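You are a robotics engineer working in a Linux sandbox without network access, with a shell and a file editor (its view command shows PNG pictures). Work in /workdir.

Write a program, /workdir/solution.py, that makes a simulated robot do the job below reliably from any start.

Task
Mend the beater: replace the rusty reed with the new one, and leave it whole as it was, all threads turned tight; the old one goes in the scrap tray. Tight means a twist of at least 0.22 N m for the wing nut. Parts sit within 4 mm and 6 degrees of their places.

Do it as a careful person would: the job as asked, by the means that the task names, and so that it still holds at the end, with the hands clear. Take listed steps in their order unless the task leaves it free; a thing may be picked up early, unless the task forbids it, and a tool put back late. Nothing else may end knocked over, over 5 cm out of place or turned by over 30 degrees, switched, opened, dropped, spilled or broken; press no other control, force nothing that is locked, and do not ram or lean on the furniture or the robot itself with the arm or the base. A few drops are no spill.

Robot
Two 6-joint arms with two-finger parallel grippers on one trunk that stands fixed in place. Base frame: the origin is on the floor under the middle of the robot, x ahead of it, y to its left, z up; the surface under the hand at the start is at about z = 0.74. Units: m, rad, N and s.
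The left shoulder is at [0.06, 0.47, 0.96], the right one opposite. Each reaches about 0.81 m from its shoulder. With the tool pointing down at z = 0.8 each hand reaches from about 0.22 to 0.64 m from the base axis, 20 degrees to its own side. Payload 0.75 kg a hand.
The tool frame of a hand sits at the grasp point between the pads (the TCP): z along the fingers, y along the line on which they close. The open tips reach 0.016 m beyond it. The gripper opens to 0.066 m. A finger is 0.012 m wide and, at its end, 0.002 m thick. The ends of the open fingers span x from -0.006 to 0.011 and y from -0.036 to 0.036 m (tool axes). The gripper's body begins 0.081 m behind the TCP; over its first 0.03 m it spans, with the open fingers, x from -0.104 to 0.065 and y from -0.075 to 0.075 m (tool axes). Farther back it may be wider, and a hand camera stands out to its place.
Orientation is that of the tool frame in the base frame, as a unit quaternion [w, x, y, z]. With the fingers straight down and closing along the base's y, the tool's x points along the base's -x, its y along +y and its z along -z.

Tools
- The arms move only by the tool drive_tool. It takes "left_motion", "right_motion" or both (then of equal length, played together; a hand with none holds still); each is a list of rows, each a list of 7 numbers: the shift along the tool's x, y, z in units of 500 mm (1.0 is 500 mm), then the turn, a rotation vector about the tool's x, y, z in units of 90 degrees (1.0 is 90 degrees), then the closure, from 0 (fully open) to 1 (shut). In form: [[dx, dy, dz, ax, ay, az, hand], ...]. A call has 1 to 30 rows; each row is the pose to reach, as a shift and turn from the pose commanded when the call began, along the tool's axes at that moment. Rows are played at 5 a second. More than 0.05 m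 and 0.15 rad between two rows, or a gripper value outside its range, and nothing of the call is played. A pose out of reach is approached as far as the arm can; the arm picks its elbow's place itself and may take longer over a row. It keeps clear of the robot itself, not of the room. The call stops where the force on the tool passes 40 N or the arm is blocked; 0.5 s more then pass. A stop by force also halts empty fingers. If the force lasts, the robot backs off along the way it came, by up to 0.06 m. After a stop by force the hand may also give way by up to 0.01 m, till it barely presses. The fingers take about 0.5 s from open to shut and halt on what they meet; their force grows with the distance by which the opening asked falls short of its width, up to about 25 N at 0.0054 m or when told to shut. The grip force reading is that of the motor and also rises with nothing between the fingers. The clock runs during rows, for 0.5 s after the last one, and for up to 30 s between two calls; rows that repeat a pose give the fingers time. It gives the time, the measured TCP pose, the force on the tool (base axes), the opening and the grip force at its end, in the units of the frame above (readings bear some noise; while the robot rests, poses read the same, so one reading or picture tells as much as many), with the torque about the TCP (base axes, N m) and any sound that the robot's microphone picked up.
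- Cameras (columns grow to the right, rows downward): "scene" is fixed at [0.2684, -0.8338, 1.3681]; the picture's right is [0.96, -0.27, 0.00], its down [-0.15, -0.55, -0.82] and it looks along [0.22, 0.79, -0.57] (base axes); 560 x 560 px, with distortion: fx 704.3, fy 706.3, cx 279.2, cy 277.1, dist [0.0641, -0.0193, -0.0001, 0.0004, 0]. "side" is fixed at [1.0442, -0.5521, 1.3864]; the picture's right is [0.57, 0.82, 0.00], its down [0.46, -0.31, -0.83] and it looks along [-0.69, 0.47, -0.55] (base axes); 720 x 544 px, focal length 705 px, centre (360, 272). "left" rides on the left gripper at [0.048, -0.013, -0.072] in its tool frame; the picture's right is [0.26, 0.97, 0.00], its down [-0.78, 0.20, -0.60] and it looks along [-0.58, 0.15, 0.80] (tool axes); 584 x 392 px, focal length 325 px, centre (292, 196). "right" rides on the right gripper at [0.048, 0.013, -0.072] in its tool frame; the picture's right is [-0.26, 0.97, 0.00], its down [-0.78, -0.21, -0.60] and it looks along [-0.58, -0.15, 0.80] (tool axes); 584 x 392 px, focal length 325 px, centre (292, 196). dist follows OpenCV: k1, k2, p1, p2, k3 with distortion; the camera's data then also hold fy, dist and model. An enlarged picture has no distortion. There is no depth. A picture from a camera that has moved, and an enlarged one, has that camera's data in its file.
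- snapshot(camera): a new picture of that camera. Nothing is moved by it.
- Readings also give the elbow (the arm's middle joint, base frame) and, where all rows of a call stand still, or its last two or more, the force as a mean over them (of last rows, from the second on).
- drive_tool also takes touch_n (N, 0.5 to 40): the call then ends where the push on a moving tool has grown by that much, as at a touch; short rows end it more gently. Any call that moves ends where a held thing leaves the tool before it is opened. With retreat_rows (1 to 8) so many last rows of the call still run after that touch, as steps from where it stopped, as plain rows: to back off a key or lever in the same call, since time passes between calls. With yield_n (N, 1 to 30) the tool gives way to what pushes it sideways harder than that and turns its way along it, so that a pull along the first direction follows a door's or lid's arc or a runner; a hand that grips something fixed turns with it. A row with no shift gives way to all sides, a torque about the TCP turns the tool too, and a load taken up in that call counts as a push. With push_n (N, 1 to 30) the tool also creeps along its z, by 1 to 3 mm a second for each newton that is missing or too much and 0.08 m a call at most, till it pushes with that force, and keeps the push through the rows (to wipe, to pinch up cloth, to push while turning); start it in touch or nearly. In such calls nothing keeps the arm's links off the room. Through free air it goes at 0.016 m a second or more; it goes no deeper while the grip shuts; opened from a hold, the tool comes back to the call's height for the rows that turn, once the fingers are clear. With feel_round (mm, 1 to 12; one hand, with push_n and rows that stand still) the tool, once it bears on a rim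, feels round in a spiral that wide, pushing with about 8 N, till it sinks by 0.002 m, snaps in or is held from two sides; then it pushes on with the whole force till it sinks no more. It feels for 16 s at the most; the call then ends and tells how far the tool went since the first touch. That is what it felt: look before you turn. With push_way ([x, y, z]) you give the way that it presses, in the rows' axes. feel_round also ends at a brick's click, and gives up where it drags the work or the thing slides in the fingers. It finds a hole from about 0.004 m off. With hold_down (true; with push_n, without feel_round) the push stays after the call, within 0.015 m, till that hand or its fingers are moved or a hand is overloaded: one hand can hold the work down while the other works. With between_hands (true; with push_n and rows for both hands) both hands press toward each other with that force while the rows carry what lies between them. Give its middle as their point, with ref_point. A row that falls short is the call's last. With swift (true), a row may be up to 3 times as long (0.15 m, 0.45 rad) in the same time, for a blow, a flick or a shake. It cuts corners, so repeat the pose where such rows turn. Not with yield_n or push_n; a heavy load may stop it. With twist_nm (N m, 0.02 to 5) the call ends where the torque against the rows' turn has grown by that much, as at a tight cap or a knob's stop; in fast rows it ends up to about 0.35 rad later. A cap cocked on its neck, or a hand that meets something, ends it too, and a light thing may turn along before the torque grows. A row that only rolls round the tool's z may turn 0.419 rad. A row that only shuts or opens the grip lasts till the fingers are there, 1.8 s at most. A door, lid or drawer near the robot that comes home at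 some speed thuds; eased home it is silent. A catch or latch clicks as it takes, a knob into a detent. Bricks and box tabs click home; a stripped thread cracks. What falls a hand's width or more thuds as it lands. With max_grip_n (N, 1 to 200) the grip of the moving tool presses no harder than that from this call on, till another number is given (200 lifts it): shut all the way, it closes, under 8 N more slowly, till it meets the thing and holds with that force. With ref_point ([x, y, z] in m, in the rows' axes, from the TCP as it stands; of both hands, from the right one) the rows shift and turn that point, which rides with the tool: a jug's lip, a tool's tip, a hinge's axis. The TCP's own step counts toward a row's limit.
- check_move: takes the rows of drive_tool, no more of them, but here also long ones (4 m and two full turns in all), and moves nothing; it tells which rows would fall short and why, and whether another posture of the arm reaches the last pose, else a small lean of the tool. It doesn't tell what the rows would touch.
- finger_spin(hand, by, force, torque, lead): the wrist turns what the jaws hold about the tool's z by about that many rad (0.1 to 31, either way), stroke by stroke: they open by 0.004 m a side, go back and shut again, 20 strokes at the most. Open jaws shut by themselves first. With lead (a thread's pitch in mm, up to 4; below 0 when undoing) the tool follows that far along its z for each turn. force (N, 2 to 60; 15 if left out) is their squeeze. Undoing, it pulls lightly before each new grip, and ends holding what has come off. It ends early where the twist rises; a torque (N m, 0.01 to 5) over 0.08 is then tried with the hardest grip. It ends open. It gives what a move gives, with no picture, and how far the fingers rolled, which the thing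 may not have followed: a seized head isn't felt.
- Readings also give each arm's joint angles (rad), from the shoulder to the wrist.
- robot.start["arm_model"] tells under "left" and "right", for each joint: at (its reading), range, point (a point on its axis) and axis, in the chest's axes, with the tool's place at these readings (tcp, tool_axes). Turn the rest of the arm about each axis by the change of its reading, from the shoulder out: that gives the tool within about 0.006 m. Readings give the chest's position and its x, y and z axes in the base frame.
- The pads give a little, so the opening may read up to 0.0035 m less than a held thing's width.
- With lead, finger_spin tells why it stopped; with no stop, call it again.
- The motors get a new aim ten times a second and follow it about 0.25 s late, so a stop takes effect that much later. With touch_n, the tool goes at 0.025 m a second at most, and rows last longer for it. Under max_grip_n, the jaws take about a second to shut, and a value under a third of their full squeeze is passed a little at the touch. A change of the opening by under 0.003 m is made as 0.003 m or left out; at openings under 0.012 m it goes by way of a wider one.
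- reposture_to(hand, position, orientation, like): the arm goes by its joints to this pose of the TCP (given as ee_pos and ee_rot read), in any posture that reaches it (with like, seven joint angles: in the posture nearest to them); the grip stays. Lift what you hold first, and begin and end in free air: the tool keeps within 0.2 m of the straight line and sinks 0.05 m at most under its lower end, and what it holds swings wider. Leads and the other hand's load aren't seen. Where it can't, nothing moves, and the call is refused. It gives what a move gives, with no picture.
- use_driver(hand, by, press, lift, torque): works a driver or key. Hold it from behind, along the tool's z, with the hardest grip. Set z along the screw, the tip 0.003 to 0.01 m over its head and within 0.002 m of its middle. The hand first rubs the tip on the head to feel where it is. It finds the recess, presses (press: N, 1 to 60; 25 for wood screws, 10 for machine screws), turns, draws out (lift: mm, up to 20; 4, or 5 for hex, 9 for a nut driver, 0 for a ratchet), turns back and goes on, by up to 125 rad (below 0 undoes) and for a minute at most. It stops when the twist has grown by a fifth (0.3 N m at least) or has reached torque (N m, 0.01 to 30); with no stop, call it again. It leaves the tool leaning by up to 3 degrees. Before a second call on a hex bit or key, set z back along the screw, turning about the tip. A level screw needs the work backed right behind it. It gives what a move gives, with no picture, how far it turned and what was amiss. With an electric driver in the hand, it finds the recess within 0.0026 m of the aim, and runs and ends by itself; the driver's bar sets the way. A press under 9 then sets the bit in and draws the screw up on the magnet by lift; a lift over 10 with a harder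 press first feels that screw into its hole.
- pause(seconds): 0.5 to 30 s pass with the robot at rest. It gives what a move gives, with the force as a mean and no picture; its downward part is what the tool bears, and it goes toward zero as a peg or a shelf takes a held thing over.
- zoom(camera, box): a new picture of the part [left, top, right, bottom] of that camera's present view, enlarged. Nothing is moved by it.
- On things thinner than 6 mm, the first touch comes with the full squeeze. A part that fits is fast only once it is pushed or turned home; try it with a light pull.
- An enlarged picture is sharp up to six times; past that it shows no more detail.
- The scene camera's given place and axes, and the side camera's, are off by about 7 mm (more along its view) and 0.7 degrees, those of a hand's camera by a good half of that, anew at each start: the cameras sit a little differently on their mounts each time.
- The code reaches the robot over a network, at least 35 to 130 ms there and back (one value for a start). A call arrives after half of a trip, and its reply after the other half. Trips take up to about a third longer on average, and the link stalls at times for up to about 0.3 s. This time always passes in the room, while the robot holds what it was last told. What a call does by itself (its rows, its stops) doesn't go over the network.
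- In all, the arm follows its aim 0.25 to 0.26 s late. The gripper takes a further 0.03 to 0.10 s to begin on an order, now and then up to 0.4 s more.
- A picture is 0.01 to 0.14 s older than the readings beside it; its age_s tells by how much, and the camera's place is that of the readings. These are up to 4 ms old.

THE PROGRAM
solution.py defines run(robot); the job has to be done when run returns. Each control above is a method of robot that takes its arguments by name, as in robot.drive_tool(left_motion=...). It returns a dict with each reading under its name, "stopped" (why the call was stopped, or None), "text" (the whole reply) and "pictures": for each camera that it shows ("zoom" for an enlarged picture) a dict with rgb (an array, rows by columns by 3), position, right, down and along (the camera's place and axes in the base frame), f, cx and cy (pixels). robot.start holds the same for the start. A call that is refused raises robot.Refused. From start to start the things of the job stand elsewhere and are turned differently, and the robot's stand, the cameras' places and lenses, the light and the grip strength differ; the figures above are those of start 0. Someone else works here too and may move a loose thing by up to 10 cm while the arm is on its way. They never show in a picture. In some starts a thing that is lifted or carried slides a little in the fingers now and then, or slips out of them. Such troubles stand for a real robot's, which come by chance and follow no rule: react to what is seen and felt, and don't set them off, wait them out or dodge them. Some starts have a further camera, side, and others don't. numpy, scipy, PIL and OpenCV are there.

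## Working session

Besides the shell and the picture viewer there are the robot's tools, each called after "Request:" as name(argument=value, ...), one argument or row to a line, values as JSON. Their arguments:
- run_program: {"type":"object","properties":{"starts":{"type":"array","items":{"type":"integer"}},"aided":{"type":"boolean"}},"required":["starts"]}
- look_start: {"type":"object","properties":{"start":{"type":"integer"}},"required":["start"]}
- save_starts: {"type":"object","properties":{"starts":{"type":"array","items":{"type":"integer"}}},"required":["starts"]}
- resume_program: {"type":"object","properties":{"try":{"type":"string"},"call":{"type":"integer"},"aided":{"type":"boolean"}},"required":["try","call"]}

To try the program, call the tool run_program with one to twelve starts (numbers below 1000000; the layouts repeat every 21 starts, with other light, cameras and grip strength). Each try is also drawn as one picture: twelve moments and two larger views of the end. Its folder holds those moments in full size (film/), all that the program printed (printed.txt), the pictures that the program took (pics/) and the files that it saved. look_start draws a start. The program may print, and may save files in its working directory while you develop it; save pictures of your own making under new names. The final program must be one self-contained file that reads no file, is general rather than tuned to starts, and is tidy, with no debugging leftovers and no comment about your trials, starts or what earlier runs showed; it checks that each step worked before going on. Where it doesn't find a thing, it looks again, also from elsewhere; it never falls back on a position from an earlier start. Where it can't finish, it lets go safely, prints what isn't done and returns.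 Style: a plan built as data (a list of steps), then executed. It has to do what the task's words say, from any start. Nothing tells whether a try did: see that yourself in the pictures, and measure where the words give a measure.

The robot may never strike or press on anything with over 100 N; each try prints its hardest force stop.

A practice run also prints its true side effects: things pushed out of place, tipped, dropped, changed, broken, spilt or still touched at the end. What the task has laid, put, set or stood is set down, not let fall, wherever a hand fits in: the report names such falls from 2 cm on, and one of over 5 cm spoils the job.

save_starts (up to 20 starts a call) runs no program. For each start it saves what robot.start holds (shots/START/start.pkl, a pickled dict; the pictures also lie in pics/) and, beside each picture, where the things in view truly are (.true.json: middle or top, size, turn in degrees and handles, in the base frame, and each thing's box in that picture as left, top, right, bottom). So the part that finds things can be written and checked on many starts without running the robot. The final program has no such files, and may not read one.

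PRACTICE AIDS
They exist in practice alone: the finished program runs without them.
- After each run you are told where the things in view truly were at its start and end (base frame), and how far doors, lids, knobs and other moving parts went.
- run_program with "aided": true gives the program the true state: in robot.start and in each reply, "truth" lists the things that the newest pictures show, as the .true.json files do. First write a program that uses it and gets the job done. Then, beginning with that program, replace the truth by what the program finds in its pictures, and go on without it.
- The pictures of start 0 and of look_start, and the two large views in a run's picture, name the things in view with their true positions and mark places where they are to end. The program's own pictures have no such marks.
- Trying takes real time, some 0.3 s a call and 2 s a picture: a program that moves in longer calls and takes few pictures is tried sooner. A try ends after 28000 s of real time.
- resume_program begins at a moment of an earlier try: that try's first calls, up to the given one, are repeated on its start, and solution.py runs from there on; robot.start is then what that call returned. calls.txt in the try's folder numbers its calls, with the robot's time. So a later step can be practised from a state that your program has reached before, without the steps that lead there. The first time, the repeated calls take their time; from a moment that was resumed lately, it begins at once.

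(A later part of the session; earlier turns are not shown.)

```bash
cd /workdir; cat src/a_geom.py src/b_shapes.py src/c_belief.py; cat /tmp/ed.py
```

```text
import collections
import contextlib
import functools
import itertools

import cv2
import numpy as np
from scipy.linalg import block_diag
from scipy.spatial import ConvexHull
from scipy.spatial.transform import Rotation

MM = 1e-3
DEG = np.pi / 180
X, Y, Z = np.eye(3)


class Trouble(Exception):
    """A step did not work."""


# ---------------------------------------------------------------- poses

def turn(vector):
    return cv2.Rodrigues(np.array(vector, float))[0]


def turn_of(matrix):
    return Rotation.from_matrix(matrix[:3, :3]).as_rotvec()


def pose(place=(0, 0, 0), axes=None):
    result = np.eye(4)
    result[:3, 3] = place
    if axes is not None:
        result[:3, :3] = axes
    return result


def turned(vector):
    return pose(axes=turn(vector))


def flat(x, y, z, yaw):
    return pose((x, y, z), turn(Z * yaw))


def inv(p):
    return pose(-p[:3, :3].T @ p[:3, 3], p[:3, :3].T)


def at(p, points):
    return np.asarray(points, float) @ p[:3, :3].T + p[:3, 3]


def nudged(p, step):
    """The pose shifted by step[:3] and turned about its own origin by step[3:] (outer axes)."""
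    return pose(p[:3, 3] + step[:3], turn(step[3:]) @ p[:3, :3])


def gap(a, b):
    """The step that takes pose a to pose b."""
    return np.r_[b[:3, 3] - a[:3, 3], turn_of(b[:3, :3] @ a[:3, :3].T)]


def raised(p, height):
    return pose(Z * height) @ p


def yaw_of(p):
    return np.arctan2(-p[0, 1], p[1, 1])


def tilt_of(p):
    return np.arccos(np.clip(p[2, 2], -1, 1))


def levelled(p, length):
    """The pose of something long, with its lower end brought up to its higher one."""
    along = p[:3, 1]
    return nudged(p, np.r_[Z * abs(along[2]) * length / 2, np.cross(along, unit(along * (1, 1, 0)))])


def norm(v):
    return float(np.linalg.norm(v))


def unit(v):
    return v / np.maximum(np.linalg.norm(v, axis=-1, keepdims=True), 1e-12)


def doubts(across=0.0, up=0.0, tilt=0.0, yaw=0.0):
    """Standard deviations of a pose, from mm and degrees."""
    return np.array([across * MM, across * MM, up * MM, tilt * DEG, tilt * DEG, yaw * DEG])


# ---------------------------------------------------------------- shapes

class Part:
    """A convex piece: its planes, dots along its edges and, if it has a colour to be known by, those edges."""

    def __init__(self, corners, colour=None, rounding=0.0):
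        self.corners = np.asarray(corners, float) * MM
        self.colour, self.rounding = colour, rounding * MM
        hull = ConvexHull(self.corners)
        self.planes = np.unique(hull.equations.round(6), axis=0)
        edges = []
        for i, others in enumerate(hull.neighbors):
            for j in others:
                n1, n2 = hull.equations[i, :3], hull.equations[j, :3]
                if i < j and n1 @ n2 < 0.999:
                    a, b = set(hull.simplices[i]) & set(hull.simplices[j])
                    edges.append([self.corners[a], self.corners[b], n1, n2])
        self.edges = np.reshape(edges if colour else [], (-1, 4, 3))
        dots = np.concatenate([np.linspace(a, b, min(int(norm(b - a) / 0.018), 20) + 2) for a, b, _, _ in edges])
        self.dots = dots[np.unique((dots / 0.004).round(), axis=0, return_index=True)[1]]


class Solids:
    """Shapes at their poses, gathered to measure the room round them."""

    def __init__(self, solids):
        parts = [(part, where, back) for shape, where in solids for back in [inv(where)] for part in shape]
        self.planes = np.concatenate([part.planes @ back for part, _, back in parts])
        self.firsts = np.cumsum([0] + [len(part.planes) for part, _, _ in parts[:-1]])
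        self.dots = np.concatenate([at(where, part.dots) for part, where, _ in parts])
        self.low, self.high = self.dots.min(axis=0) - 0.04, self.dots.max(axis=0) + 0.04

    def distance(self, points):
        heights = self.planes[:, :3] @ points.T + self.planes[:, 3:]
        return np.maximum.reduceat(heights, self.firsts).min(initial=0.04)

    def room(self, other):
        """At least so far apart are the two; below zero they overlap."""
        return min(a.distance(b.dots[np.all((b.dots > a.low) & (b.dots < a.high), axis=1)])
                   for a, b in ((self, other), (other, self)))


def box(xs, ys, zs, colour=None, rounding=0.0):
    """A box from its spans in mm; a single number stands for plus and minus that much."""
    spans = [(-s, s) if np.isscalar(s) else s for s in (xs, ys, zs)]
    return Part(list(itertools.product(*spans)), colour, rounding)


def rod(y, *rings):
    """A round piece of metal, from the radius and the height of each of its rings."""
    angles = np.linspace(0, 2 * np.pi, 20, endpoint=False)
    return Part([(radius * np.cos(a), y + radius * np.sin(a), z) for a in angles for radius, z in rings], "metal")


def bar(low, high, colour):
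    """One of a reed's two long bars, with its chamfers."""
    outline = [(6, low + 2), (6, high - 2), (4, high), (4, low)]
    return Part([(s * x, y, z) for x, z in outline for s in (-1, 1) for y in (-114, 114)], colour)


def reed_shape(colour):
    return [bar(0, 14, colour), bar(76, 90, colour), box(2, 112, (14, 76))]


def wing(side):
    outline = [(6, 3), (11.7, 3), (20, 11.5), (20, 18.1), (17.3, 20.9), (12.1, 20.9), (6, 11.7)]
    return Part([(x, side * y, z) for y, z in outline for x in (-1.9, 1.9)], "metal", 0.4)


def tumbled(roll):
    """The cap's pose on the table when it has rolled about its length by so many degrees."""
    height = 0.012 * abs(np.cos(roll * DEG)) + 0.017 * abs(np.sin(roll * DEG))
    return pose(Z * height, turn(Y * roll * DEG)) @ pose(-0.012 * Z)


def leaflet(foot, ys):
    return Part([(foot + x, y, z) for x, z in ((0, 0), (195, 275), (350, 275), (350, 0)) for y in ys])


def finger(side):
    """A finger in the tool's frame, with the hand shut."""
    def blade(*sections):
        return [(x, side * y, z) for xs, ys, z in sections for x in xs for y in ys]
    tip, middle = ((-1.4, 8.6), (-0.4, 1.1), 15.4), ((-15.2, 16.4), (3.2, 18.9), -25)
    return [Part(blade(tip, middle), "dark"), Part(blade(middle, ((-24, 26), (3, 27), -42), ((-24, 26), (3, 27), -70)))]


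# The things of the job have their origin under their middle, y along their length and z up.
FRAME = [box(45, 150.2, (0, 16.3), "wood", 1.8),
         box(17, 116, (16, 42.5), "wood", 0.6),
         box(17, (116, 142), (16, 111), "wood", 0.8),
         box(17, (-142, -116), (16, 111), "wood", 0.8),
         *(rod(y, (3, 111), (3, 145.3), (2.1, 147)) for y in (129, -129))]
CAP = [box(17, 146, (0, 24), "wood", 0.5)]
NUT = [rod(0, (7.3, 0), (7.3, 11)), wing(1), wing(-1)]
BLOCK = [box(28, 70, (0, 10), "wood", 1), box(18.5, 70, (10, 28), "wood", 0.6)]
TRAY = [box(62.5, 135, (0, 25), "grey", 1)]

PALM = [box(25, 76, (-100, -72)), box(45, 38, (-215, -81)), box((-105, 66), 26, (-150, -81)),
        box((30, 68), 34, (-100, -62))]
LINKS = {1: [box((-35, 85), 45, (0, 335))], 2: [box(35, 40, (-30, 325))]}

# Room that the arms leave alone, from the table's top: the table and the robot's own stand, and,
# from where the beater is found, the leaflets that lean back behind it and the other work beyond the tray.
FURNITURE = [box((100, 1200), 1000, (-100, 0)), box((-250, 175), 620, (0, 97)), box((-250, -70), 70, (0, 800))]
NEIGHBOURS = [leaflet(105, (-400, 175)), leaflet(180, (175, 900)),
              box((-100, 300), (437, 900), (0, 140)), box((-260, 300), (415, 900), (0, 25))]


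# ---------------------------------------------------------------- what is known, and how well

class Belief:
    """One Gaussian over the errors of all poses: arms, cameras and things."""

    def __init__(self):
        self.things, self.cov = [], np.zeros((0, 0))

    def add(self, thing, doubt):
        thing.slot = slice(len(self.cov), len(self.cov) + len(doubt))
        self.cov = block_diag(self.cov, np.diag(np.square(doubt)))
        self.things.append(thing)

    def state(self):
        return [thing.value for thing in self.things], self.cov.copy()

    def restore(self, state, step=None):
        """Go back to an earlier state, and on from it by a step."""
        for thing, value in zip(self.things, state[0]):
            thing.value = value if step is None else thing.stepped(value, step[thing.slot])
        self.cov = state[1].copy()

    def measure(self, rates, change, doubt):
        """Take in that what changes with the errors at these rates has to change by so much."""
        gain = self.cov @ rates.T @ np.linalg.inv(rates @ self.cov @ rates.T + np.diag(np.square(doubt) + 1e-14))
        self.restore((self.state()[0], self.cov - gain @ rates @ self.cov), gain @ change)


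class Thing:
    """A shape at an uncertain pose (its value) on the parent that carries it."""

    def __init__(self, belief, name, shape=(), parent=None, value=np.eye(4), doubt=np.zeros(6)):
        self.belief, self.name, self.shape, self.parent, self.value = belief, name, shape, parent, value
        self.found = True
        belief.add(self, doubt)

    stepped = staticmethod(nudged)

    @property
    def pose(self):
        return self.parent.pose @ self.value if self.parent else self.value

    def own_rates(self):
        axes = self.parent.pose[:3, :3] if self.parent else np.eye(3)
        return np.block([[axes, np.cross(self.pose[:3, 3], axes.T).T], [0 * axes, axes]])

    def rates(self):
        """How it shifts (taken at the base's origin) and turns with each error."""
        rates = self.parent.rates() if self.parent else np.zeros((6, len(self.belief.cov)))
        rates[:, self.slot] = self.own_rates()
        return rates

    def rates_from(self, other):
        """The same as seen from another thing, with the shift taken at its own origin."""
        rates = self.rates() - other.rates()
        rates[:3] -= np.cross(self.pose[:3, 3], rates[3:].T).T
        return rates

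    def spread_from(self, other):
        rates = self.rates_from(other)
        return np.sqrt(np.abs(np.diag(rates @ self.belief.cov @ rates.T)))

    def hang_on(self, parent):
        """From now on it rides with this parent."""
        rates, value = self.rates(), inv(parent.pose) @ self.pose
        self.parent, self.value = parent, value
        change = np.eye(len(self.belief.cov))
        change[self.slot] = np.linalg.solve(self.own_rates(), rates - parent.rates())
        self.belief.cov = change @ self.belief.cov @ change.T

    def loosen(self, doubt, pivot=None, own_axes=False):
        """It may have shifted and turned by so much, about its origin or a point of its parent."""
        root = np.kron(np.eye(2), self.value[:3, :3]) * doubt if own_axes else np.diag(doubt)
        if pivot is not None:
            root[:3] += np.cross(root[3:].T, self.value[:3, 3] - pivot).T
        self.belief.cov[self.slot, self.slot] += root @ root.T

    def place(self, value, doubt, parent=None):
        """Forget where it was: it is now at this pose on its parent."""
        self.parent, self.value = parent or self.parent, value
        self.belief.cov[self.slot] = self.belief.cov[:, self.slot] = 0
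        self.loosen(doubt)

    def pin(self, value, doubt):
        """Take it as measured that it is at this pose on its parent; inf leaves a direction open."""
        known = np.isfinite(doubt)
        self.belief.measure(np.eye(len(self.belief.cov))[self.slot][known], gap(self.value, value)[known], doubt[known])

    def solids(self):
        return [(self.shape, self.pose)] if self.shape and self.found else []

    def rides_on(self, other):
        return self is other or bool(self.parent and self.parent.rides_on(other))
def edit(p,*pairs):
    p='/workdir/src/'+p; s=open(p).read()
    for a,b in pairs:
        assert s.count(a)==1,(p,a,s.count(a)); s=s.replace(a,b)
    open(p,'w').write(s)
def between(p,a,b,new):
    p='/workdir/src/'+p; s=open(p).read(); i=s.index(a); j=s.index(b,i) if b else len(s)
    open(p,'w').write(s[:i]+new+s[j:])
```

```bash
cd /workdir; cat src/d_vision.py; cat dev/go.py dev/harness.py dev/tw.py dev/tw2.py
```

```text
# ---------------------------------------------------------------- seeing

def likeness(colour, rgb):
    """From 0 to 1: how well pixel values go with a colour's name."""
    r, g, b = np.moveaxis(np.log(np.asarray(rgb, np.float32) + 6), -1, 0)
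    green = np.minimum(g - r, g - b + 0.04)
    measure = {"wood": lambda: np.minimum((r - g) / 0.12, (r - 3.6) / 0.3),
               "blue": lambda: (b - r - 0.2) / 0.3,
               "mat": lambda: green / 0.1,
               "metal": lambda: 1.3 - green / 0.1,
               "grey": lambda: np.minimum(1.3 - green / 0.1, 2 - np.abs(r - b) / 0.2),
               "dark": lambda: (4.5 - np.maximum(np.maximum(r, g), b)) / 0.3}[colour]()
    return np.clip(measure, 0, 1)


def blocked(eye, points, solids, swell=0.0):
    """Which of the sight lines from the eye to the points pass through one of the solids."""
    hit = np.zeros(len(points), bool)
    for shape, where in solids:
        own_eye, ways = (eye - where[:3, 3]) @ where[:3, :3], (points - eye) @ where[:3, :3]
        for part in shape:
            start = part.planes[:, :3] @ own_eye + part.planes[:, 3] - swell
            rate = ways @ part.planes[:, :3].T
            rate[np.abs(rate) < 1e-9] = 1e-9
            share = -start / rate
            enter = np.where(rate < 0, share, 0).max(axis=1).clip(0)
            leave = np.where(rate > 0, share, 1).min(axis=1).clip(None, 1)
            hit |= enter < leave
    return hit


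class View:
    """A picture, free of distortion, and the camera that took it."""

    def __init__(self, picture, camera):
        self.camera = camera
        self.focal = np.array([picture["f"], picture.get("fy", picture["f"])], float)
        self.centre = np.array([picture["cx"], picture["cy"]], float)
        rgb = np.ascontiguousarray(picture["rgb"])
        if np.any(picture.get("dist", 0)):
            lens = np.array([[self.focal[0], 0, self.centre[0]], [0, self.focal[1], self.centre[1]], [0, 0, 1]])
            rgb = cv2.undistort(rgb, lens, np.asarray(picture["dist"], float))
        self.centre -= 0.5
        self.rgb = rgb.astype(np.float32)
        self.size = np.array(rgb.shape[1::-1])
        self.blurred = {}

    def pixels(self, points, eye=None):
        local = at(inv(self.camera.pose if eye is None else eye), points)
        return local[..., :2] / np.maximum(local[..., 2:], 1e-3) * self.focal + self.centre

    def inside(self, pixels, margin=3):
        return np.all((pixels > margin) & (pixels < self.size - 1 - margin), axis=-1)

    def read(self, pixels, image=None):
        grid = pixels.reshape(len(pixels), -1, 2).astype(np.float32)
        image = self.rgb if image is None else image
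        values = cv2.remap(image, grid, None, cv2.INTER_LINEAR, borderMode=cv2.BORDER_CONSTANT)
        return values.reshape(pixels.shape[:-1] + image.shape[2:])

    def tint(self, colour, blur):
        """The blurred likeness of the picture to a colour and to the mat."""
        if (colour, blur) not in self.blurred:
            both = np.dstack([likeness(colour, self.rgb), likeness("mat", self.rgb)])
            self.blurred[colour, blur] = cv2.GaussianBlur(both, (0, 0), blur * 0.6)
        return self.blurred[colour, blur]

    def hidden(self, points, margin=0.0):
        """Which of the points the robot or a thing hides from the camera."""
        eye = self.camera.pose[:3, 3]
        things = [thing for thing in self.camera.belief.things if thing is not self.camera.parent]
        rough = [solid for thing in things if thing.name in ROBOT_PARTS for solid in thing.solids()]
        fine = [solid for thing in things if thing.name not in ROBOT_PARTS for solid in thing.solids()]
        return blocked(eye, points, rough, margin) | blocked(eye, points, fine, -0.1 * MM)


ROBOT_PARTS, FEWEST_MARKS = ("left", "right", "finger"), 15


class Marks:
    """Points on those edges of a thing that a view should show."""

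    def __init__(self, view, thing, spacing=5, anywhere=False):
        self.view, self.thing = view, thing
        where = thing.pose
        eye = at(inv(where), view.camera.pose[:3, 3])
        a, b, n1, n2 = np.moveaxis(np.concatenate([part.edges for part in thing.shape]), 1, 0)
        part = np.concatenate([[i] * len(p.edges) for i, p in enumerate(thing.shape)]).astype(int)
        front1, front2 = (np.sum(unit(eye - a) * n, axis=1) for n in (n1, n2))
        outline = (front1 > 0) != (front2 > 0)
        crease = (np.minimum(front1, front2) > 0.12) & (np.sum(n1 * n2, axis=1) < 0.5)
        along, out = unit(b - a), unit(n1 + n2)
        side = unit(np.cross(along, eye - a))
        side *= np.sign(np.sum(side * out, axis=1))[:, None]
        inset = np.array([p.rounding for p in thing.shape])[part, None] * (
            np.where(outline[:, None], side, out) - n1 - n2)
        length = np.linalg.norm(unit(a - eye) - unit(b - eye), axis=1) * view.focal[0] * (outline | crease)
        counts = np.diff(np.cumsum(np.minimum(length / spacing, 100)).astype(int), prepend=0)
        edge = np.repeat(np.arange(len(a)), counts)
        share = (np.arange(len(edge)) - (np.cumsum(counts) - counts)[edge] + 0.5) / counts[edge]
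        points = (a + inset)[edge] + (b - a)[edge] * share[:, None]
        probes = at(where, points + out[edge] * MM)
        if anywhere:
            keep = ~blocked(view.camera.pose[:3, 3], probes, [(thing.shape, where)], -0.1 * MM)
        else:
            keep = view.inside(view.pixels(probes), 5)
            keep[keep] = ~view.hidden(probes[keep], 0 if thing.name == "finger" else 0.7 * MM)
        self.edge, self.points, self.count = edge[keep], points[keep], int(keep.sum())
        self.along, self.side, self.outline = along[self.edge], side[self.edge], outline[self.edge]
        self.colours = np.array([p.colour for p in thing.shape])[part[self.edge]]
        self.lengthwise = np.abs(self.along[:, 1]) > 0.9
        eye, beside = view.camera.pose[:3, 3], at(where, self.points + 2.5 * MM * self.side)
        behind = [solid for other in view.camera.belief.things for solid in other.solids()
                  if other.shape[0].colour == thing.shape[0].colour]
        self.stark = self.outline & ~blocked(eye, eye + 3 * (beside - eye), behind)

    def lay(self):
        """Their pixels, with unit steps along the edge and outward across it."""
        steps = np.stack([0 * self.along, self.along, self.side]) * 1e-4
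        here, ahead, out = self.view.pixels(at(self.thing.pose, self.points + steps))
        tangent = unit(ahead - here)
        normal = tangent[:, ::-1] * (1, -1)
        return here, tangent, normal * np.sign(np.sum(normal * (out - here), axis=1))[:, None]

    def match(self, reach):
        """Look for each point's edge in the picture, up to so many pixels across it."""
        here, tangent, self.normal = self.lay()
        steps = np.arange(-reach - 4, reach + 4.1, 0.5)
        grid = (here[:, None, None] + self.normal[:, None, None] * steps[:, None, None]
                + tangent[:, None, None] * np.array([-2, -0.7, 0.7, 2])[:, None])
        profile = self.view.read(np.clip(grid, 0, self.view.size - 1)).mean(axis=2)
        smooth = cv2.GaussianBlur(profile, (5, 1), 1.0)
        slope = np.linalg.norm(smooth[:, 9:-7] - smooth[:, 7:-9], axis=2)
        inner, outer = profile[:, 3:-13], profile[:, 13:-3]
        strength = np.linalg.norm(np.log(inner + 12) - np.log(outer + 12), axis=2)
        worth = np.minimum(slope / 8, 1) * (0.3 + np.tanh(strength / 0.4)) * (1 + slope / 200)
        for colour in set(self.colours):
            mine = self.colours == colour
            anyway = 0.7 if colour == "metal" else 0.05       # metal mirrors what is round it
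            worth[mine] *= anyway + (1 - anyway) * likeness(colour, inner[mine])
            rim = mine & self.outline
            if colour in ("wood", "blue"):
                worth[rim] *= 1 - 0.5 * likeness(colour, outer[rim])
            if colour == "grey":
                worth[rim] *= 0.15 + 0.85 * likeness("mat", outer[rim])
        peak = (slope[:, 1:-1] >= slope[:, :-2]) & (slope[:, 1:-1] > slope[:, 2:])
        worth = worth[:, 1:-1] * peak
        best = np.argmax(worth * np.exp(-0.5 * (steps[9:-9] / (0.8 * reach)) ** 2), axis=1)
        row = np.arange(self.count)
        low, top, high = (slope[row, best + k] for k in range(3))
        offset = steps[9:-9][best] + 0.25 * np.clip((low - high) / np.minimum(low - 2 * top + high, -1e-6), -1, 1)
        self.target = here + self.normal * offset[:, None]
        self.worth = np.clip(worth[row, best] - 0.1, 0, 1)
        self.bare = likeness("mat", profile[:, len(steps) // 2 - 7]) * (self.colours != "metal")

    def misfit(self):
        """Pixels by which the points miss their edges, how that changes with the thing's pose, and their weights."""
        camera, where = self.view.camera.pose, self.thing.pose
        points = at(where, self.points)
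        local = at(inv(camera), points)
        miss = np.sum((self.view.pixels(points) - self.target) * self.normal, axis=1)
        across = self.normal * self.view.focal / local[:, 2:]
        rate = np.c_[across, -np.sum(across * local[:, :2], axis=1) / local[:, 2]] @ camera[:3, :3].T
        self.per_mm = self.view.focal[0] / local[:, 2] * MM
        shared = np.bincount(self.edge)[self.edge] * (0.2 ** 2 + (0.15 * self.per_mm) ** 2) / 2
        weight = self.worth * np.where(self.outline, 1, 0.5) / (0.5 ** 2 + shared)
        return miss, np.c_[rate, np.cross(points - where[:3, 3], rate)], weight

    def votes(self):
        """For each point of the outline, how it speaks for the fit or against it: most where the mat shows instead."""
        miss = self.misfit()[0]
        hit = (np.abs(miss) < np.maximum(1.2, 0.5 * self.per_mm)) & (self.worth > 0.15)
        doubtful = np.where(self.colours == "metal", 0.8, 0.55)
        in_shade = (self.colours == "grey") & (self.points[:, 2] < 0.003)
        against = (doubtful + self.bare) * np.where(in_shade, 0.25, 1)
        return (np.where(hit, 1, -against) * np.where(self.stark, 1, 0.5))[self.outline]


def say_of(marks):
    """Weights for the points of outlines: the few on a long thing's ends count for more than those on its sides."""
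    lengthwise = np.concatenate([m.lengthwise[m.outline] for m in marks] + [[]]) > 0
    say = np.where(lengthwise, 1, np.clip(0.7 * lengthwise.sum() / max((~lengthwise).sum(), 1), 1, 4))
    return say * len(say) / max(say.sum(), 1)


class Sighting:
    """The belief as it would be if these things show in the view near where a step of the errors takes them."""

    def __init__(self, view, things, step, reach):
        belief = view.camera.belief
        before = belief.state()
        self.marks, self.surprise, cov = [], 0.0, before[1]
        for reach in [r for r in (12, 8, 5) if r < reach + 2] + [4, 3, 2.5]:
            belief.restore(before, step)
            self.marks = [marks for marks in (Marks(view, thing) for thing in things) if marks.count]
            for marks in self.marks:
                marks.match(reach)
            for _ in range(3 if self.marks else 0):
                info, pull = np.zeros_like(cov), np.zeros(len(cov))
                for marks in self.marks:
                    miss, rate, weight = marks.misfit()
                    weight *= np.where(marks.stark | (reach < 5), 1, 0.05) / (1 + (miss / (0.3 * reach)) ** 2) ** 2
                    rates = marks.thing.rates_from(view.camera)
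                    info += rates.T @ (rate.T * weight @ rate) @ rates
                    pull -= rates.T @ (rate.T @ (miss * weight))
                keep = np.linalg.inv(np.eye(len(cov)) + info @ before[1])
                force = keep @ (info @ step + pull)
                step, cov = before[1] @ force, before[1] @ keep
                self.surprise = float(step @ force)
                belief.restore(before, step)
        votes = np.concatenate([marks.votes() for marks in self.marks] + [[]]) * say_of(self.marks)
        self.count, self.share = len(votes), votes.clip(0).sum() / max(np.abs(votes).sum(), 1)
        self.score = votes.sum() - 0.5 * self.surprise
        self.step, self.state = step, (belief.state()[0], (cov + cov.T) / 2)
        belief.restore(before)

    def is_good(self, need):
        return self.count >= FEWEST_MARKS and self.share >= need and self.surprise < 45


def in_view(view, things):
    """Whether enough of these things should show in the view."""
    return sum(Marks(view, thing).outline.sum() for thing in things) >= FEWEST_MARKS


def guesses(view, things, keep=6):
    """Steps of the errors to begin a fit from: none, and where that is too unsure, the best by the colours."""
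    cov, pivot = view.camera.belief.cov, things[0].pose[:3, 3]
    found = [(np.zeros(len(cov)), 3.0)]
    marks = [m for m in (Marks(view, thing, 4, anywhere=True) for thing in things) if m.outline.any()]
    if not marks:
        return found
    rates = things[0].rates_from(view.camera)
    spread = rates @ cov @ rates.T + 1e-12 * np.eye(6)
    root, chance = np.linalg.cholesky(spread), np.random.default_rng(0)
    slide = unit(np.linalg.solve(root, np.r_[things[0].pose[:3, 1], 0, 0, 0]))
    points = np.concatenate([at(m.thing.pose, m.points[m.outline]) for m in marks])
    normals = np.concatenate([m.lay()[2][m.outline] for m in marks])
    colours = np.concatenate([m.colours[m.outline] for m in marks])
    odds = say_of(marks) * (0.15 + view.inside(view.pixels(points), -20))
    some = chance.choice(len(points), 100, p=odds / odds.sum())
    points, normals, colours = points[some], normals[some], colours[some]

    def pixels(draws):
        steps = draws @ root.T
        axes = Rotation.from_rotvec(steps[:, 3:]).as_matrix()
        return view.pixels((points - pivot) @ axes.transpose(0, 2, 1) + pivot + steps[:, None, :3])

    def rated(draws, blur):
        here, score = pixels(draws), -0.15 * np.sum(draws ** 2, axis=1)
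        for colour in set(colours):
            mine, image = colours == colour, view.tint(colour, blur)
            inner, outer = (view.read(here[:, mine] + s * blur * normals[mine], image) for s in (-1, 1))
            score += np.sum(inner[..., 0] * (1.05 - outer[..., 0] + 0.6 * outer[..., 1]) - 0.5 * inner[..., 1], axis=1)
        return here, score

    draws = chance.normal(size=(40, 6))
    unsure = np.median(np.linalg.norm(pixels(draws) - pixels(0 * draws[:1]), axis=2))
    found = [(np.zeros(len(cov)), float(np.clip(2.5 * unsure, 3, 8)))]
    if unsure < 2.5:
        return found
    size = np.ptp(view.pixels(points), axis=0).max()
    blur = int(np.clip(min(unsure / 3, size / 6), 2, 12))
    draws = 1.25 * chance.normal(size=(int(np.clip(150 * (unsure / blur) ** 2, 600, 6000)), 6))
    here, score = rated(draws, blur)
    for _ in range(keep):
        best = np.argmax(score)
        score[np.abs(here - here[best]).mean(axis=(1, 2)) < 1.5 * blur] = -np.inf
        draw = draws[best]
        for fine in np.maximum(blur // np.array([1, 1, 2, 2, 3, 12]), 2):
            for near in (chance.normal(size=(200, 6)) * min(1.2 * fine / unsure, 0.6), np.outer(np.linspace(-4, 4, 81), slide)):
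                near = draw + np.r_[near, np.zeros((1, 6))]
                draw = near[np.argmax(rated(near, fine)[1])]
        found.append((cov @ rates.T @ np.linalg.solve(spread, root @ draw), 12))
    return found


def sight(view, things):
    """The best sighting of things that belong together; a poor one is tried again, shifted along their length."""
    best = max((Sighting(view, things, step, reach) for step, reach in guesses(view, things)), key=lambda s: s.score)
    cov, rates = view.camera.belief.cov, things[0].pose[:3, 1] @ things[0].rates_from(view.camera)[:3]
    spread = np.sqrt(rates @ cov @ rates)
    if 0.5 < best.share < 0.9 and spread > 0.8 * MM:
        shifts = np.array([-3, -2, -1, 1, 2, 3]) * min(spread, 2.5 * MM)
        others = [Sighting(view, things, best.step + cov @ rates * shift / spread ** 2, 4) for shift in shifts]
        best = max([best] + others, key=lambda s: s.score)
    return best
def note(*a): open('trace.txt','a').write(' '.join(map(str,a))+'\n')
def _wrap(cls,name,after):
    f=getattr(cls,name)
    def g(s,*a,**k):
        r=f(s,*a,**k); note(s.link.robot.n,name,after(s,r,*a,**k)); return r
    setattr(cls,name,g)
_wrap(Job,'align',lambda s,r,arm,goal,keys,*a:s.misfit(arm.load,goal,keys).ravel()/MM)
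_wrap(Job,'stroke',lambda s,r,arm,nut,*a,**k:f'z{nut.value[2,3]/MM:.2f} j{arm.joints[5]:.2f} T{arm.twist:.2f} w{arm.width} {"STOP" if r else ""}')
_wrap(Job,'shut_on',lambda s,r,arm,thing:f'{arm.name} {thing.name} w{arm.width}')
_wrap(Job,'see_load',lambda s,r,arm,view:f'{r} w{arm.width} {mm(arm.load.value)}')
_rec=Job.recover
def _recover(s):
    open(f'stateR_{s.link.robot.n}.pkl','wb').write(dumps(s)); _rec(s)
Job.recover=_recover
_init=Trouble.__init__
def _tinit(s,*a):
    _init(s,*a); note(_R[0].n,'TROUBLE',a,'>'.join(f.name for f in traceback.extract_stack()[-6:-1]))
Trouble.__init__=_tinit
_R=[None]
def run(robot):
    R=_R[0]=Rec(robot,N0); first=0
    if STATE:
        job=restored(R); first=job.step
    else: job=Job(R)
    try:
        if STATE and getattr(job,'busy',False): job.recover()
        for i,(words,step) in enumerate(PLAN):
            if i<first or i>=LAST: continue
            job.step=i; job.busy=False; open(f'state{i}_{R.n}.pkl','wb').write(dumps(job)); job.busy=True
            note(f'[{i}] {words} call {R.n} t {job.link.reply["clock"]:.0f}')
            if not carry_out(R,job,words,step): print('FAILED',i); break
        else: print('DONE')
        job.step=i+1; job.busy=False; open(f'stateE_{R.n}.pkl','wb').write(dumps(job)); note('end',R.n,job.link.reply['clock'])
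    except Exception: print(brief()); note(traceback.format_exc()); open(f'stateX_{R.n}.pkl','wb').write(dumps(job))
    finally: R.save()


# ---- development only
import pickle, io, time, base64, zlib, traceback, os
np.set_printoptions(precision=2, suppress=True, linewidth=200)
class _P(pickle.Pickler):
    def persistent_id(s, o):
        if isinstance(o, type) and globals().get(o.__name__) is o and o.__module__ == Part.__module__: return o.__name__
        if isinstance(o, Rec): return '@robot'
        if isinstance(o, list):
            for n in ('FRAME','CAP','NUT','BLOCK','TRAY','PALM','FURNITURE','NEIGHBOURS'):
                if o is globals()[n]: return n
        if isinstance(o, np.ndarray) and o.ndim == 3 and o.size > 100000: return '@image'
def dumps(o):
    f = io.BytesIO(); _P(f).dump(o); return zlib.compress(f.getvalue())
def loads(b, robot=None):
    class U(pickle.Unpickler):
        def persistent_load(s, i): return robot if i == '@robot' else None if i == '@image' else globals()[i]
    return U(io.BytesIO(zlib.decompress(b))).load()
class Rec:
    def __init__(s, robot, n=0): s.robot, s.start, s.Refused, s.log, s.n, s.truth = robot, robot.start, robot.Refused, [], n, robot.start.get('truth', [])
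    def __getattr__(s, name):
        def f(**k):
            t0 = time.time(); r = getattr(s.robot, name)(**k); s.n += 1; r['real'] = time.time() - t0
            s.truth = r.get('truth', s.truth)
            s.log.append((s.n, name, k, {a: b for a, b in r.items() if a != 'pictures'}))
            if s.n % 20 == 0: s.save()
            if r.get('stopped') or r.get('heard'): open('trace.txt', 'a').write(f"{s.n} STOP {name} {(r['stopped'] or '')[:90]} {r.get('heard') or ''}\n")
            return r
        return f
    def save(s): pickle.dump(s.log, open('log.pkl', 'wb'))
    def true(s, name): return [(np.array(t['centre']) * 1e3, t['yaw'], t['tilt']) for t in s.truth if t['name'] == name]
def mm(p): return np.r_[p[:3, 3] * 1e3, np.degrees(turn_of(p))]
def err(a, b): return gap(a, b) * [1e3, 1e3, 1e3, 57.3, 57.3, 57.3]
_see, _view, _k = Bench.see, Bench.view, [0]
def _dev_view(s, camera, points=None):
    v = _view(s, camera, points); v.n = s.link.robot.n
    cv2.imwrite(f'v{v.n:04d}.png', v.rgb[:, :, ::-1].astype(np.uint8)); pickle.dump((camera.name, v.focal, v.centre), open(f'v{v.n:04d}.pkl', 'wb')); return v
_sight = sight
_last = [None]
def sight(view, things):
    _last[0] = _sight(view, things); return _last[0]
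def _dev_see(s, view, things, *a, **k):
    _k[0] += 1; tag = f'see{getattr(view, "n", 0):04d}_{_k[0]:03d}'; t0 = time.process_time()
    open(tag + '.pkl', 'wb').write(dumps((s, view.camera, things)))
    rel = inv(view.camera.pose) @ things[0].pose; before = things[0].pose; sp = things[0].spread_from(view.camera)
    _last[0] = None; ok = _see(s, view, things, *a, **k); g = _last[0]
    if g is None: open('sees.txt', 'a').write(f'{tag} {view.camera.name[:5]} {things[0].name} too few\n'); return ok
    st = s.belief.state(); s.belief.restore(g.state)
    d = err(view.camera.pose @ rel, things[0].pose)
    cv2.imwrite(tag + '.jpg', draw(view, g.marks)[:, :, ::-1], [1, 92]); s.belief.restore(st)
    open('sees.txt', 'a').write(f'{tag} {view.camera.name[:5]} {"+".join(t.name for t in things)} ok={ok} n={g.count} share={g.share:.2f} surprise={g.surprise:.1f} moved={d} prior={sp * [1e3, 1e3, 1e3, 57.3, 57.3, 57.3]} {time.process_time() - t0:.1f}s\n')
    return ok
Bench.see, Bench.view = _dev_see, _dev_view
def restored(R):
    b = loads(base64.b64decode(STATE), R); b.link.reply = R.start
    for a in b.arms: a.read(R.start)
    return b
def show(b,arm,tag,target=None,names=('wing nut','loom beater')):
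    r=b.link.reply; R=b.link.robot
    print(tag,R.n,'t',r['clock'],'' if target is None else err(target,arm.pose),'w',arm.width,'F',r[arm.name+'_force'],'Tz',r[arm.name+'_torque'][2],*[f'{p.astype(int).tolist()}{y:.0f}/{t}' for n in names for p,y,t in R.true(n)])
def brief():
    import sys
    t, e, tb = sys.exc_info(); return ' > '.join(f'{f.name}:{f.lineno}' for f in traceback.extract_tb(tb)[1:]) + f' {t.__name__}: {e}'
def tr(R,*names):
    return ' '.join(f'{n.split()[-1]}{p.round().astype(int).tolist()}{y:.0f}/{t}' for n in names for p,y,t in R.true(n))
import glob,re,pickle,numpy as np,sys
from scipy.spatial.transform import Rotation as Ro
np.set_printoptions(precision=1,suppress=True,linewidth=220)
def show(d,tag,last=14):
    t=open(d+'/trace.txt').read()
    L={n:(name,k,r) for n,name,k,r in pickle.load(open(d+'/log.pkl','rb'))}
    for seg in re.split(r'\n(?=\[)',t):
        if seg.startswith(tag):
            st=re.findall(r'(\d+) stroke z([\d.]+) j(\S+) T(\S+) w(\S+) ?(STOP)?',seg); print(d,tag)
            for n,z,j,T,w,s in st[-last:]:
                r=L[int(n)][2]; side='right' if tag=='[10]' else 'left'
                nut=[x for x in r.get('truth',[]) if x['name']=='wing nut']; p=np.array(r[side+'_ee_pos'])
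                x=min(nut,key=lambda x:np.linalg.norm(x['centre']-p)) if nut else {'yaw':0,'centre':p}
                jj=r[side+'_joint angles'][6]*(-1 if side=='left' else 1)
                print('  ',n,f"j{np.degrees(jj):.1f} nut{x['yaw']:.1f} sum{(np.degrees(jj)+x['yaw'])%180:.1f} T{T} w{float(w)*1e3:.1f} g{r[side+'_gripper_force']}",(p-x['centre'])*1e3,r[side+'_force'],s)
if __name__=='__main__':
    for a in sys.argv[1:]:
        d,tag,*n=a.split(':'); show('runs/'+d,f'[{tag}]',*map(int,n))
exec(open('/workdir/dev/seen.py').read())
import re
np.set_printoptions(precision=1,suppress=True,linewidth=220)
for d in sys.argv[1:]:
    t=open(d+'/trace.txt').read()
    L={n:(name,k,r) for n,name,k,r in pickle.load(open(d+'/log.pkl','rb'))}
    sees=sorted(glob.glob(d+'/see*.pkl'))
    for seg in re.split(r'\n(?=\[)',t):
        if not seg.startswith(('[10]','[11]')): continue
        side='right' if seg.startswith('[10]') else 'left'
        st=re.findall(r'(\d+) stroke z([\d.]+) j(\S+) T(\S+) w(\S+) ?(STOP)?',seg)
        runs=[]
        for n,z,j,T,w,s in st:
            n=int(n); k=L[n][1]
            if 'twist_nm' in k: continue
            if runs and runs[-1][-1][0]==n-1: runs[-1].append((n,float(T)))
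            else: runs.append([(n,float(T))])
        for run in runs:
            n0=run[0][0]
            try: b,cam,things=loads(open([f for f in sees if int(os.path.basename(f)[3:7])<n0][-1],'rb').read())
            except Exception as e: print(e); continue
            arm=getattr(b,side); arm.read(L[n0][2]); nut=b.nuts[side]
            base=b.frame.pose@pose((0,STUD_SPAN*(1 if side=='left' else -1),NUT_SEAT))
            rel=inv(arm.pose)@base; out=[]; s0=None
            for n,T in run[:-1]:
                r=L[n][2]; p=np.array(r[side+'_ee_pos']); nn=[x for x in r.get('truth',[]) if x['name']=='wing nut']
                x=min(nn,key=lambda x:np.linalg.norm(x['centre']-p)) if nn else {'yaw':0}; jj=np.degrees(r[side+'_joint angles'][6])*(-1 if side=='left' else 1)
                s=jj+x['yaw']; s0=s if s0 is None else s0; out.append(f'{T:.2f}/{(s-s0+90)%180-90:.0f}')
            print(d[-8:],side[0],'g',L[run[1 if len(run)>1 else 0][0]][2][side+'_gripper_force'],'hub',at(rel,Z*.015)*1e3,'tilt',turn_of(DOWN@rel)[:2]*0+rel[:2,2]*57.3,' '.join(out))
```

```bash
cd /workdir; export OMP_NUM_THREADS=1 OPENBLAS_NUM_THREADS=1; ls runs | tail -30; python dev/tw2.py runs/028_* runs/026_* 2>&1 | cut -c1-260
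```

```text
023_start113
023_start116
023_start117
023_start118
025_start105
026_start117
027_start100
027_start101
027_start104
027_start110
027_start113
027_start116
027_start118
027_start124
027_start129
027_start133
027_start137
027_start140
028_start100
028_start101
028_start104
028_start110
028_start113
028_start116
028_start118
028_start124
028_start129
028_start133
028_start135
028_start140
start100 r g 28.7 hub [-2.7  2.9  8.6] tilt [-0.8  0.4] 0.16/0 0.25/0 0.34/0 0.40/0
start100 l g 28.7 hub [-0.3  0.1 10. ] tilt [-2. -1.] 0.18/0 0.24/0 0.26/0 0.35/0 0.37/1
start101 r g 26.1 hub [-2.5  1.8  9.2] tilt [-0.2  0.9] 0.20/0 0.27/0 0.33/0 0.37/1
start101 l g 32.7 hub [-1.  -3.2  9.7] tilt [-0.8 -0.6] 0.17/0 0.31/1 0.34/-0 0.37/0
start104 r g 28.7 hub [-0.8  1.1 10. ] tilt [-1.   1.2] 0.13/0 0.26/1 0.34/0 0.42/0
start104 l g 23.0 hub [-2.1  0.4  8.9] tilt [-0.9 -0.6] 0.23/0 0.21/0 0.28/0 0.33/2 0.40/2
start110 r g 26.5 hub [-0.5  1.8 11.2] tilt [0.6 1.3] 0.20/0 0.26/0 0.26/0 0.27/2 0.31/4 0.24/7 0.19/11 0.06/14 0.04/18 -0.04/23 -0.02/32
start110 r g 32.9 hub [ 0.4 -0.2  6.3] tilt [ 0.3 -0.7] 0.17/0 0.40/1 0.39/1
start110 l g 33.6 hub [-2.   2.   9.7] tilt [-1.1  1.2] 0.20/0 0.26/0 0.30/1 0.33/1 0.37/2
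start113 r g 26.6 hub [-3.7  1.4  9.8] tilt [-0.8  1.2] 0.17/0 0.23/0 0.29/0 0.30/0 0.36/1 0.44/2
start113 l g 32.7 hub [ 0.7 -0.1 12.4] tilt [-1.4 -0.2] 0.15/0 0.24/0 0.28/-0 0.33/-0 0.32/-0 0.44/0
start118 r g 26.6 hub [-3.8 -0.7  8.6] tilt [-0.3 -0.3] 0.20/0 0.22/0 0.30/1 0.32/1 0.37/3
start118 l g 26.7 hub [-0.3 -2.   9. ] tilt [-0.5 -1.4] 0.28/0 0.30/0 0.39/1
start124 r g 27.3 hub [ 0.3 -0.1  8.2] tilt [-2.9  0.7] 0.28/0 0.26/-0 0.33/0 0.40/1
start124 l g 32.6 hub [ 0.1  2.2 10.2] tilt [-2.3  0.4] 0.21/0 0.27/0 0.36/-0 0.45/0
start129 r g 32.3 hub [-3.   1.8 10.2] tilt [-0.9  2.5] 0.20/0 0.24/0 0.26/-0 0.31/-0 0.36/1 0.40/2
start129 l g 32.7 hub [-1.   0.7 12. ] tilt [-1.6 -0.3] 0.22/0 0.29/-0 0.32/-0 0.33/1 0.43/3
start133 r g 32.6 hub [0.4 1.  8.7] tilt [1.7 0.9] 0.25/0 0.30/0 0.35/0 0.41/0
start133 l g 26.3 hub [ 0.   2.2 10.1] tilt [-2.   0.7] 0.23/0 0.27/0 0.25/1 0.34/2 0.25/5 0.34/7 0.25/12 -0.01/16 0.07/19 0.01/30
start135 r g 24.8 hub [ 0.2 -0.1 10.6] tilt [-1.3 -0.4] 0.14/0 0.23/0 0.27/0 0.28/2 0.30/3 0.33/4 0.35/8 0.13/11 0.12/15 -0.00/20 -0.05/31
start135 l g 24.8 hub [-0.5 -1.3 10.3] tilt [-0.7 -0.7] 0.21/0 0.27/1 0.34/0 0.37/1
start140 r g 27.0 hub [-1.   0.1  4.1] tilt [0.1 0.2] 0.18/0 0.27/0 0.38/0 0.34/0 0.40/2
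start140 l g 25.9 hub [ 0.7 -0.7  7. ] tilt [-0.6  1.5] 0.18/0 0.17/-0 0.31/0 0.30/-0 0.34/1 0.37/0
start117 r g 30.5 hub [ 0.6  1.2 10.8] tilt [-0.5  1. ] 0.17/0 0.24/-0 0.29/0 0.32/0 0.38/1
start117 l g 28.7 hub [ 0.9  0.3 11.6] tilt [-2.6  0. ] 0.24/0 0.25/-0 0.39/1 0.38/1
```

```bash
cd /workdir; for s in 100 135 104; do echo == $s; grep -n "TROUBLE\|^\[" runs/028_start$s/trace.txt; done; grep -E "see0(21[5-9]|22[0-9])" runs/028_start100/sees.txt; echo; grep -E "see0(20[0-9]|21[0-3])" runs/028_start135/sees.txt; echo; grep -E "see03([0-5][0-9])" runs/028_start135/sees.txt; echo;  grep -E "see02(8[0-9]|9[0-5])" runs/028_start104/sees.txt
```

```text
== 100
1:[0] find the beater call 0 t 0
2:[1] find the new reed call 25 t 69
3:[2] find the scrap tray call 31 t 86
4:[3] bring the beater within reach call 37 t 109
6:[4] take off the right nut call 56 t 149
24:[5] take off the left nut call 113 t 299
43:[6] take off the cap call 187 t 478
47:[7] lay the rusty reed in the tray call 204 t 512
50:218 TROUBLE ('the scrap tray has been moved',) <module>>run>carry_out>scrap_reed>confirm
51:225 TROUBLE ('the scrap tray has been moved',) <module>>run>carry_out>scrap_reed>confirm
52:[8] set the new reed in the frame call 237 t 596
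69:[9] put the cap back call 281 t 681
81:[10] screw the right nut on tight call 314 t 748
112:[11] screw the left nut on tight call 399 t 984
144:[12] put the beater back in its place call 488 t 1221
146:[13] take the hands clear call 506 t 1254
== 135
1:[0] find the beater call 0 t 0
2:[1] find the new reed call 27 t 82
3:[2] find the scrap tray call 33 t 101
4:[3] bring the beater within reach call 39 t 116
6:[4] take off the right nut call 55 t 168
24:[5] take off the left nut call 113 t 324
42:[6] take off the cap call 172 t 486
46:[7] lay the rusty reed in the tray call 189 t 518
49:205 TROUBLE ('the scrap tray has been moved',) <module>>run>carry_out>scrap_reed>confirm
50:209 TROUBLE ('the scrap tray has been moved',) <module>>run>carry_out>scrap_reed>confirm
51:[8] set the new reed in the frame call 218 t 580
72:[9] put the cap back call 267 t 684
84:[10] screw the right nut on tight call 304 t 756
85:312 TROUBLE ('the right nut is not where it was',) take>lift_out>reach_for>confirm>miss
86:331 TROUBLE ('the right nut is not where it was',) take>lift_out>reach_for>confirm>miss
87:350 TROUBLE ('the right nut is not where it was',) take>lift_out>reach_for>confirm>miss
126:[11] screw the left nut on tight call 450 t 1220
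157:[12] put the beater back in its place call 531 t 1447
159:[13] take the hands clear call 548 t 1480
== 104
1:[0] find the beater call 0 t 0
2:[1] find the new reed call 27 t 106
3:[2] find the scrap tray call 33 t 121
4:[3] bring the beater within reach call 41 t 160
6:[4] take off the right nut call 61 t 195
24:[5] take off the left nut call 119 t 336
43:[6] take off the cap call 186 t 492
47:[7] lay the rusty reed in the tray call 203 t 528
50:[8] set the new reed in the frame call 220 t 578
80:[9] put the cap back call 282 t 726
81:287 TROUBLE ('the cap has been moved',) fit_cap>take>lift_out>reach_for>confirm
95:[10] screw the right nut on tight call 324 t 806
126:[11] screw the left nut on tight call 414 t 1037
158:[12] put the beater back in its place call 499 t 1266
160:[13] take the hands clear call 516 t 1299
see0216_079 left  beater ok=True n=22 share=1.00 surprise=0.6 moved=[ 0.8  -0.08  0.13 -0.01 -0.04 -0.24] prior=[1.44 1.53 0.74 0.15 0.14 0.44] 0.4s
see0218_080 left  scrap tray ok=True n=54 share=0.89 surprise=12.2 moved=[-21.23  73.74   0.02   0.03   0.01   0.78] prior=[22.03 22.03  0.69  0.19  0.18  7.  ] 0.6s
see0224_081 right scrap tray ok=True n=88 share=0.97 surprise=17.8 moved=[ 26.37 -66.87  -4.3   -0.28   0.38  -0.8 ] prior=[30.56 22.91  1.66  0.19  0.19  7.01] 0.4s

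see0203_079 left  rusty reed ok=True n=49 share=1.00 surprise=2.1 moved=[ 1.01 -0.31 -0.13 -0.56 -0.65  0.41] prior=[0.94 1.87 0.94 1.6  0.84 0.72] 0.4s
see0203_080 left  beater ok=True n=22 share=0.96 surprise=0.4 moved=[ 0.33 -0.04  0.08 -0.   -0.02 -0.25] prior=[1.52 1.48 0.85 0.16 0.16 0.42] 0.5s
see0205_081 left  scrap tray ok=True n=64 share=0.87 surprise=13.0 moved=[16.14 77.6   0.05  0.03 -0.01  0.83] prior=[22.04 22.05  0.75  0.19  0.19  7.  ] 0.6s
see0209_082 left  scrap tray ok=True n=29 share=1.00 surprise=14.1 moved=[-18.85 -80.43   0.08  -0.01  -0.01  -0.77] prior=[30.83 22.49  0.78  0.2   0.19  7.01] 0.4s
see0213_083 left  scrap tray ok=True n=23 share=1.00 surprise=1.4 moved=[-1.77  1.16 -0.56  0.1   0.08  0.08] prior=[30.41  6.79  0.8   0.19  0.17  0.33] 0.4s

see0303_142 left  beater+cap ok=True n=311 share=0.96 surprise=3.8 moved=[ 0.16 -0.47  0.49 -0.05 -0.04 -0.03] prior=[0.34 0.32 0.31 0.06 0.07 0.07] 0.1s
see0304_143 right beater+cap ok=True n=207 share=0.96 surprise=8.0 moved=[-1.32 -0.35 -0.33 -0.05  0.04  0.24] prior=[0.94 1.01 0.54 0.14 0.14 0.13] 0.1s
see0307_144 right right nut ok=True n=45 share=0.79 surprise=0.3 moved=[ 0.38 -0.06 -0.09 -0.03 -0.03  0.1 ] prior=[1.   1.04 0.52 0.15 0.14 0.43] 0.6s
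see0321_145 right right nut ok=True n=65 share=0.95 surprise=0.4 moved=[ 0.04  0.03 -0.14 -0.01  0.01  0.5 ] prior=[1.16 1.09 0.6  0.14 0.15 0.88] 0.4s
see0323_146 right right nut ok=True n=71 share=0.93 surprise=0.5 moved=[-0.18 -0.35 -0.19 -0.03  0.02 -0.19] prior=[0.9  1.12 0.57 0.17 0.14 0.3 ] 0.4s
see0326_147 right right nut ok=True n=47 share=0.76 surprise=1.4 moved=[-0.76 -0.96 -0.31 -0.12  0.08 -0.06] prior=[0.87 0.96 0.5  0.15 0.14 0.25] 0.2s
see0340_148 right right nut ok=True n=64 share=0.95 surprise=13.8 moved=[10.65  5.09  0.19  0.06 -0.03 -4.7 ] prior=[4.56 4.54 0.58 0.14 0.15 1.74] 0.4s
see0342_149 right right nut ok=True n=69 share=0.94 surprise=1.0 moved=[ 0.39 -0.25 -0.02 -0.03 -0.03 -0.24] prior=[1.03 1.23 0.57 0.17 0.13 0.31] 0.4s
see0345_150 right right nut ok=True n=46 share=0.77 surprise=0.5 moved=[-0.44 -0.66 -0.18 -0.06  0.04 -0.03] prior=[0.91 1.   0.49 0.15 0.14 0.26] 0.2s
see0359_151 right right nut ok=True n=68 share=0.94 surprise=0.5 moved=[-0.41 -0.46 -0.22 -0.05  0.04  0.35] prior=[1.   0.91 0.57 0.13 0.15 0.73] 0.5s

see0281_134 left  beater ok=True n=169 share=0.81 surprise=0.3 moved=[ 0.02 -0.12  0.12 -0.01 -0.01 -0.02] prior=[0.26 0.28 0.26 0.05 0.07 0.1 ] 0.1s
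see0281_135 left  new reed ok=True n=127 share=0.99 surprise=0.3 moved=[-0.48  0.44  0.07 -0.36 -0.48 -0.2 ] prior=[1.69 1.65 3.   1.5  1.5  1.55] 0.6s
see0282_136 right beater ok=True n=205 share=0.89 surprise=7.7 moved=[-0.46 -1.9  -1.63 -0.27  0.12  0.01] prior=[0.87 1.26 0.62 0.16 0.14 0.15] 0.3s
see0282_137 right new reed ok=True n=115 share=0.89 surprise=2.8 moved=[ 0.47 -1.22 -0.3   0.04  0.69  0.11] prior=[1.47 1.26 0.61 0.39 1.   1.04] 0.7s
see0285_138 right cap ok=True n=105 share=1.00 surprise=0.3 moved=[ 0.23  0.27  0.34  0.05 -0.03 -0.06] prior=[1.11 1.48 0.74 0.15 0.15 0.2 ] 0.5s
see0287_139 right cap ok=True n=92 share=0.99 surprise=8.7 moved=[ 61.57 -17.59   0.29   0.    -0.06  -0.73] prior=[22.01 22.02  0.63  0.13  0.14  7.  ] 0.5s
see0292_140 right cap ok=True n=102 share=1.00 surprise=1.8 moved=[ 0.41  0.05 -0.18 -0.05 -0.02 -0.23] prior=[1.11 1.65 0.77 0.15 0.16 0.2 ] 0.5s
see0294_141 right cap ok=True n=138 share=1.00 surprise=0.1 moved=[-0.03  0.11  0.11  0.01  0.   -0.01] prior=[0.68 1.13 0.67 0.13 0.15 0.15] 0.1s
```

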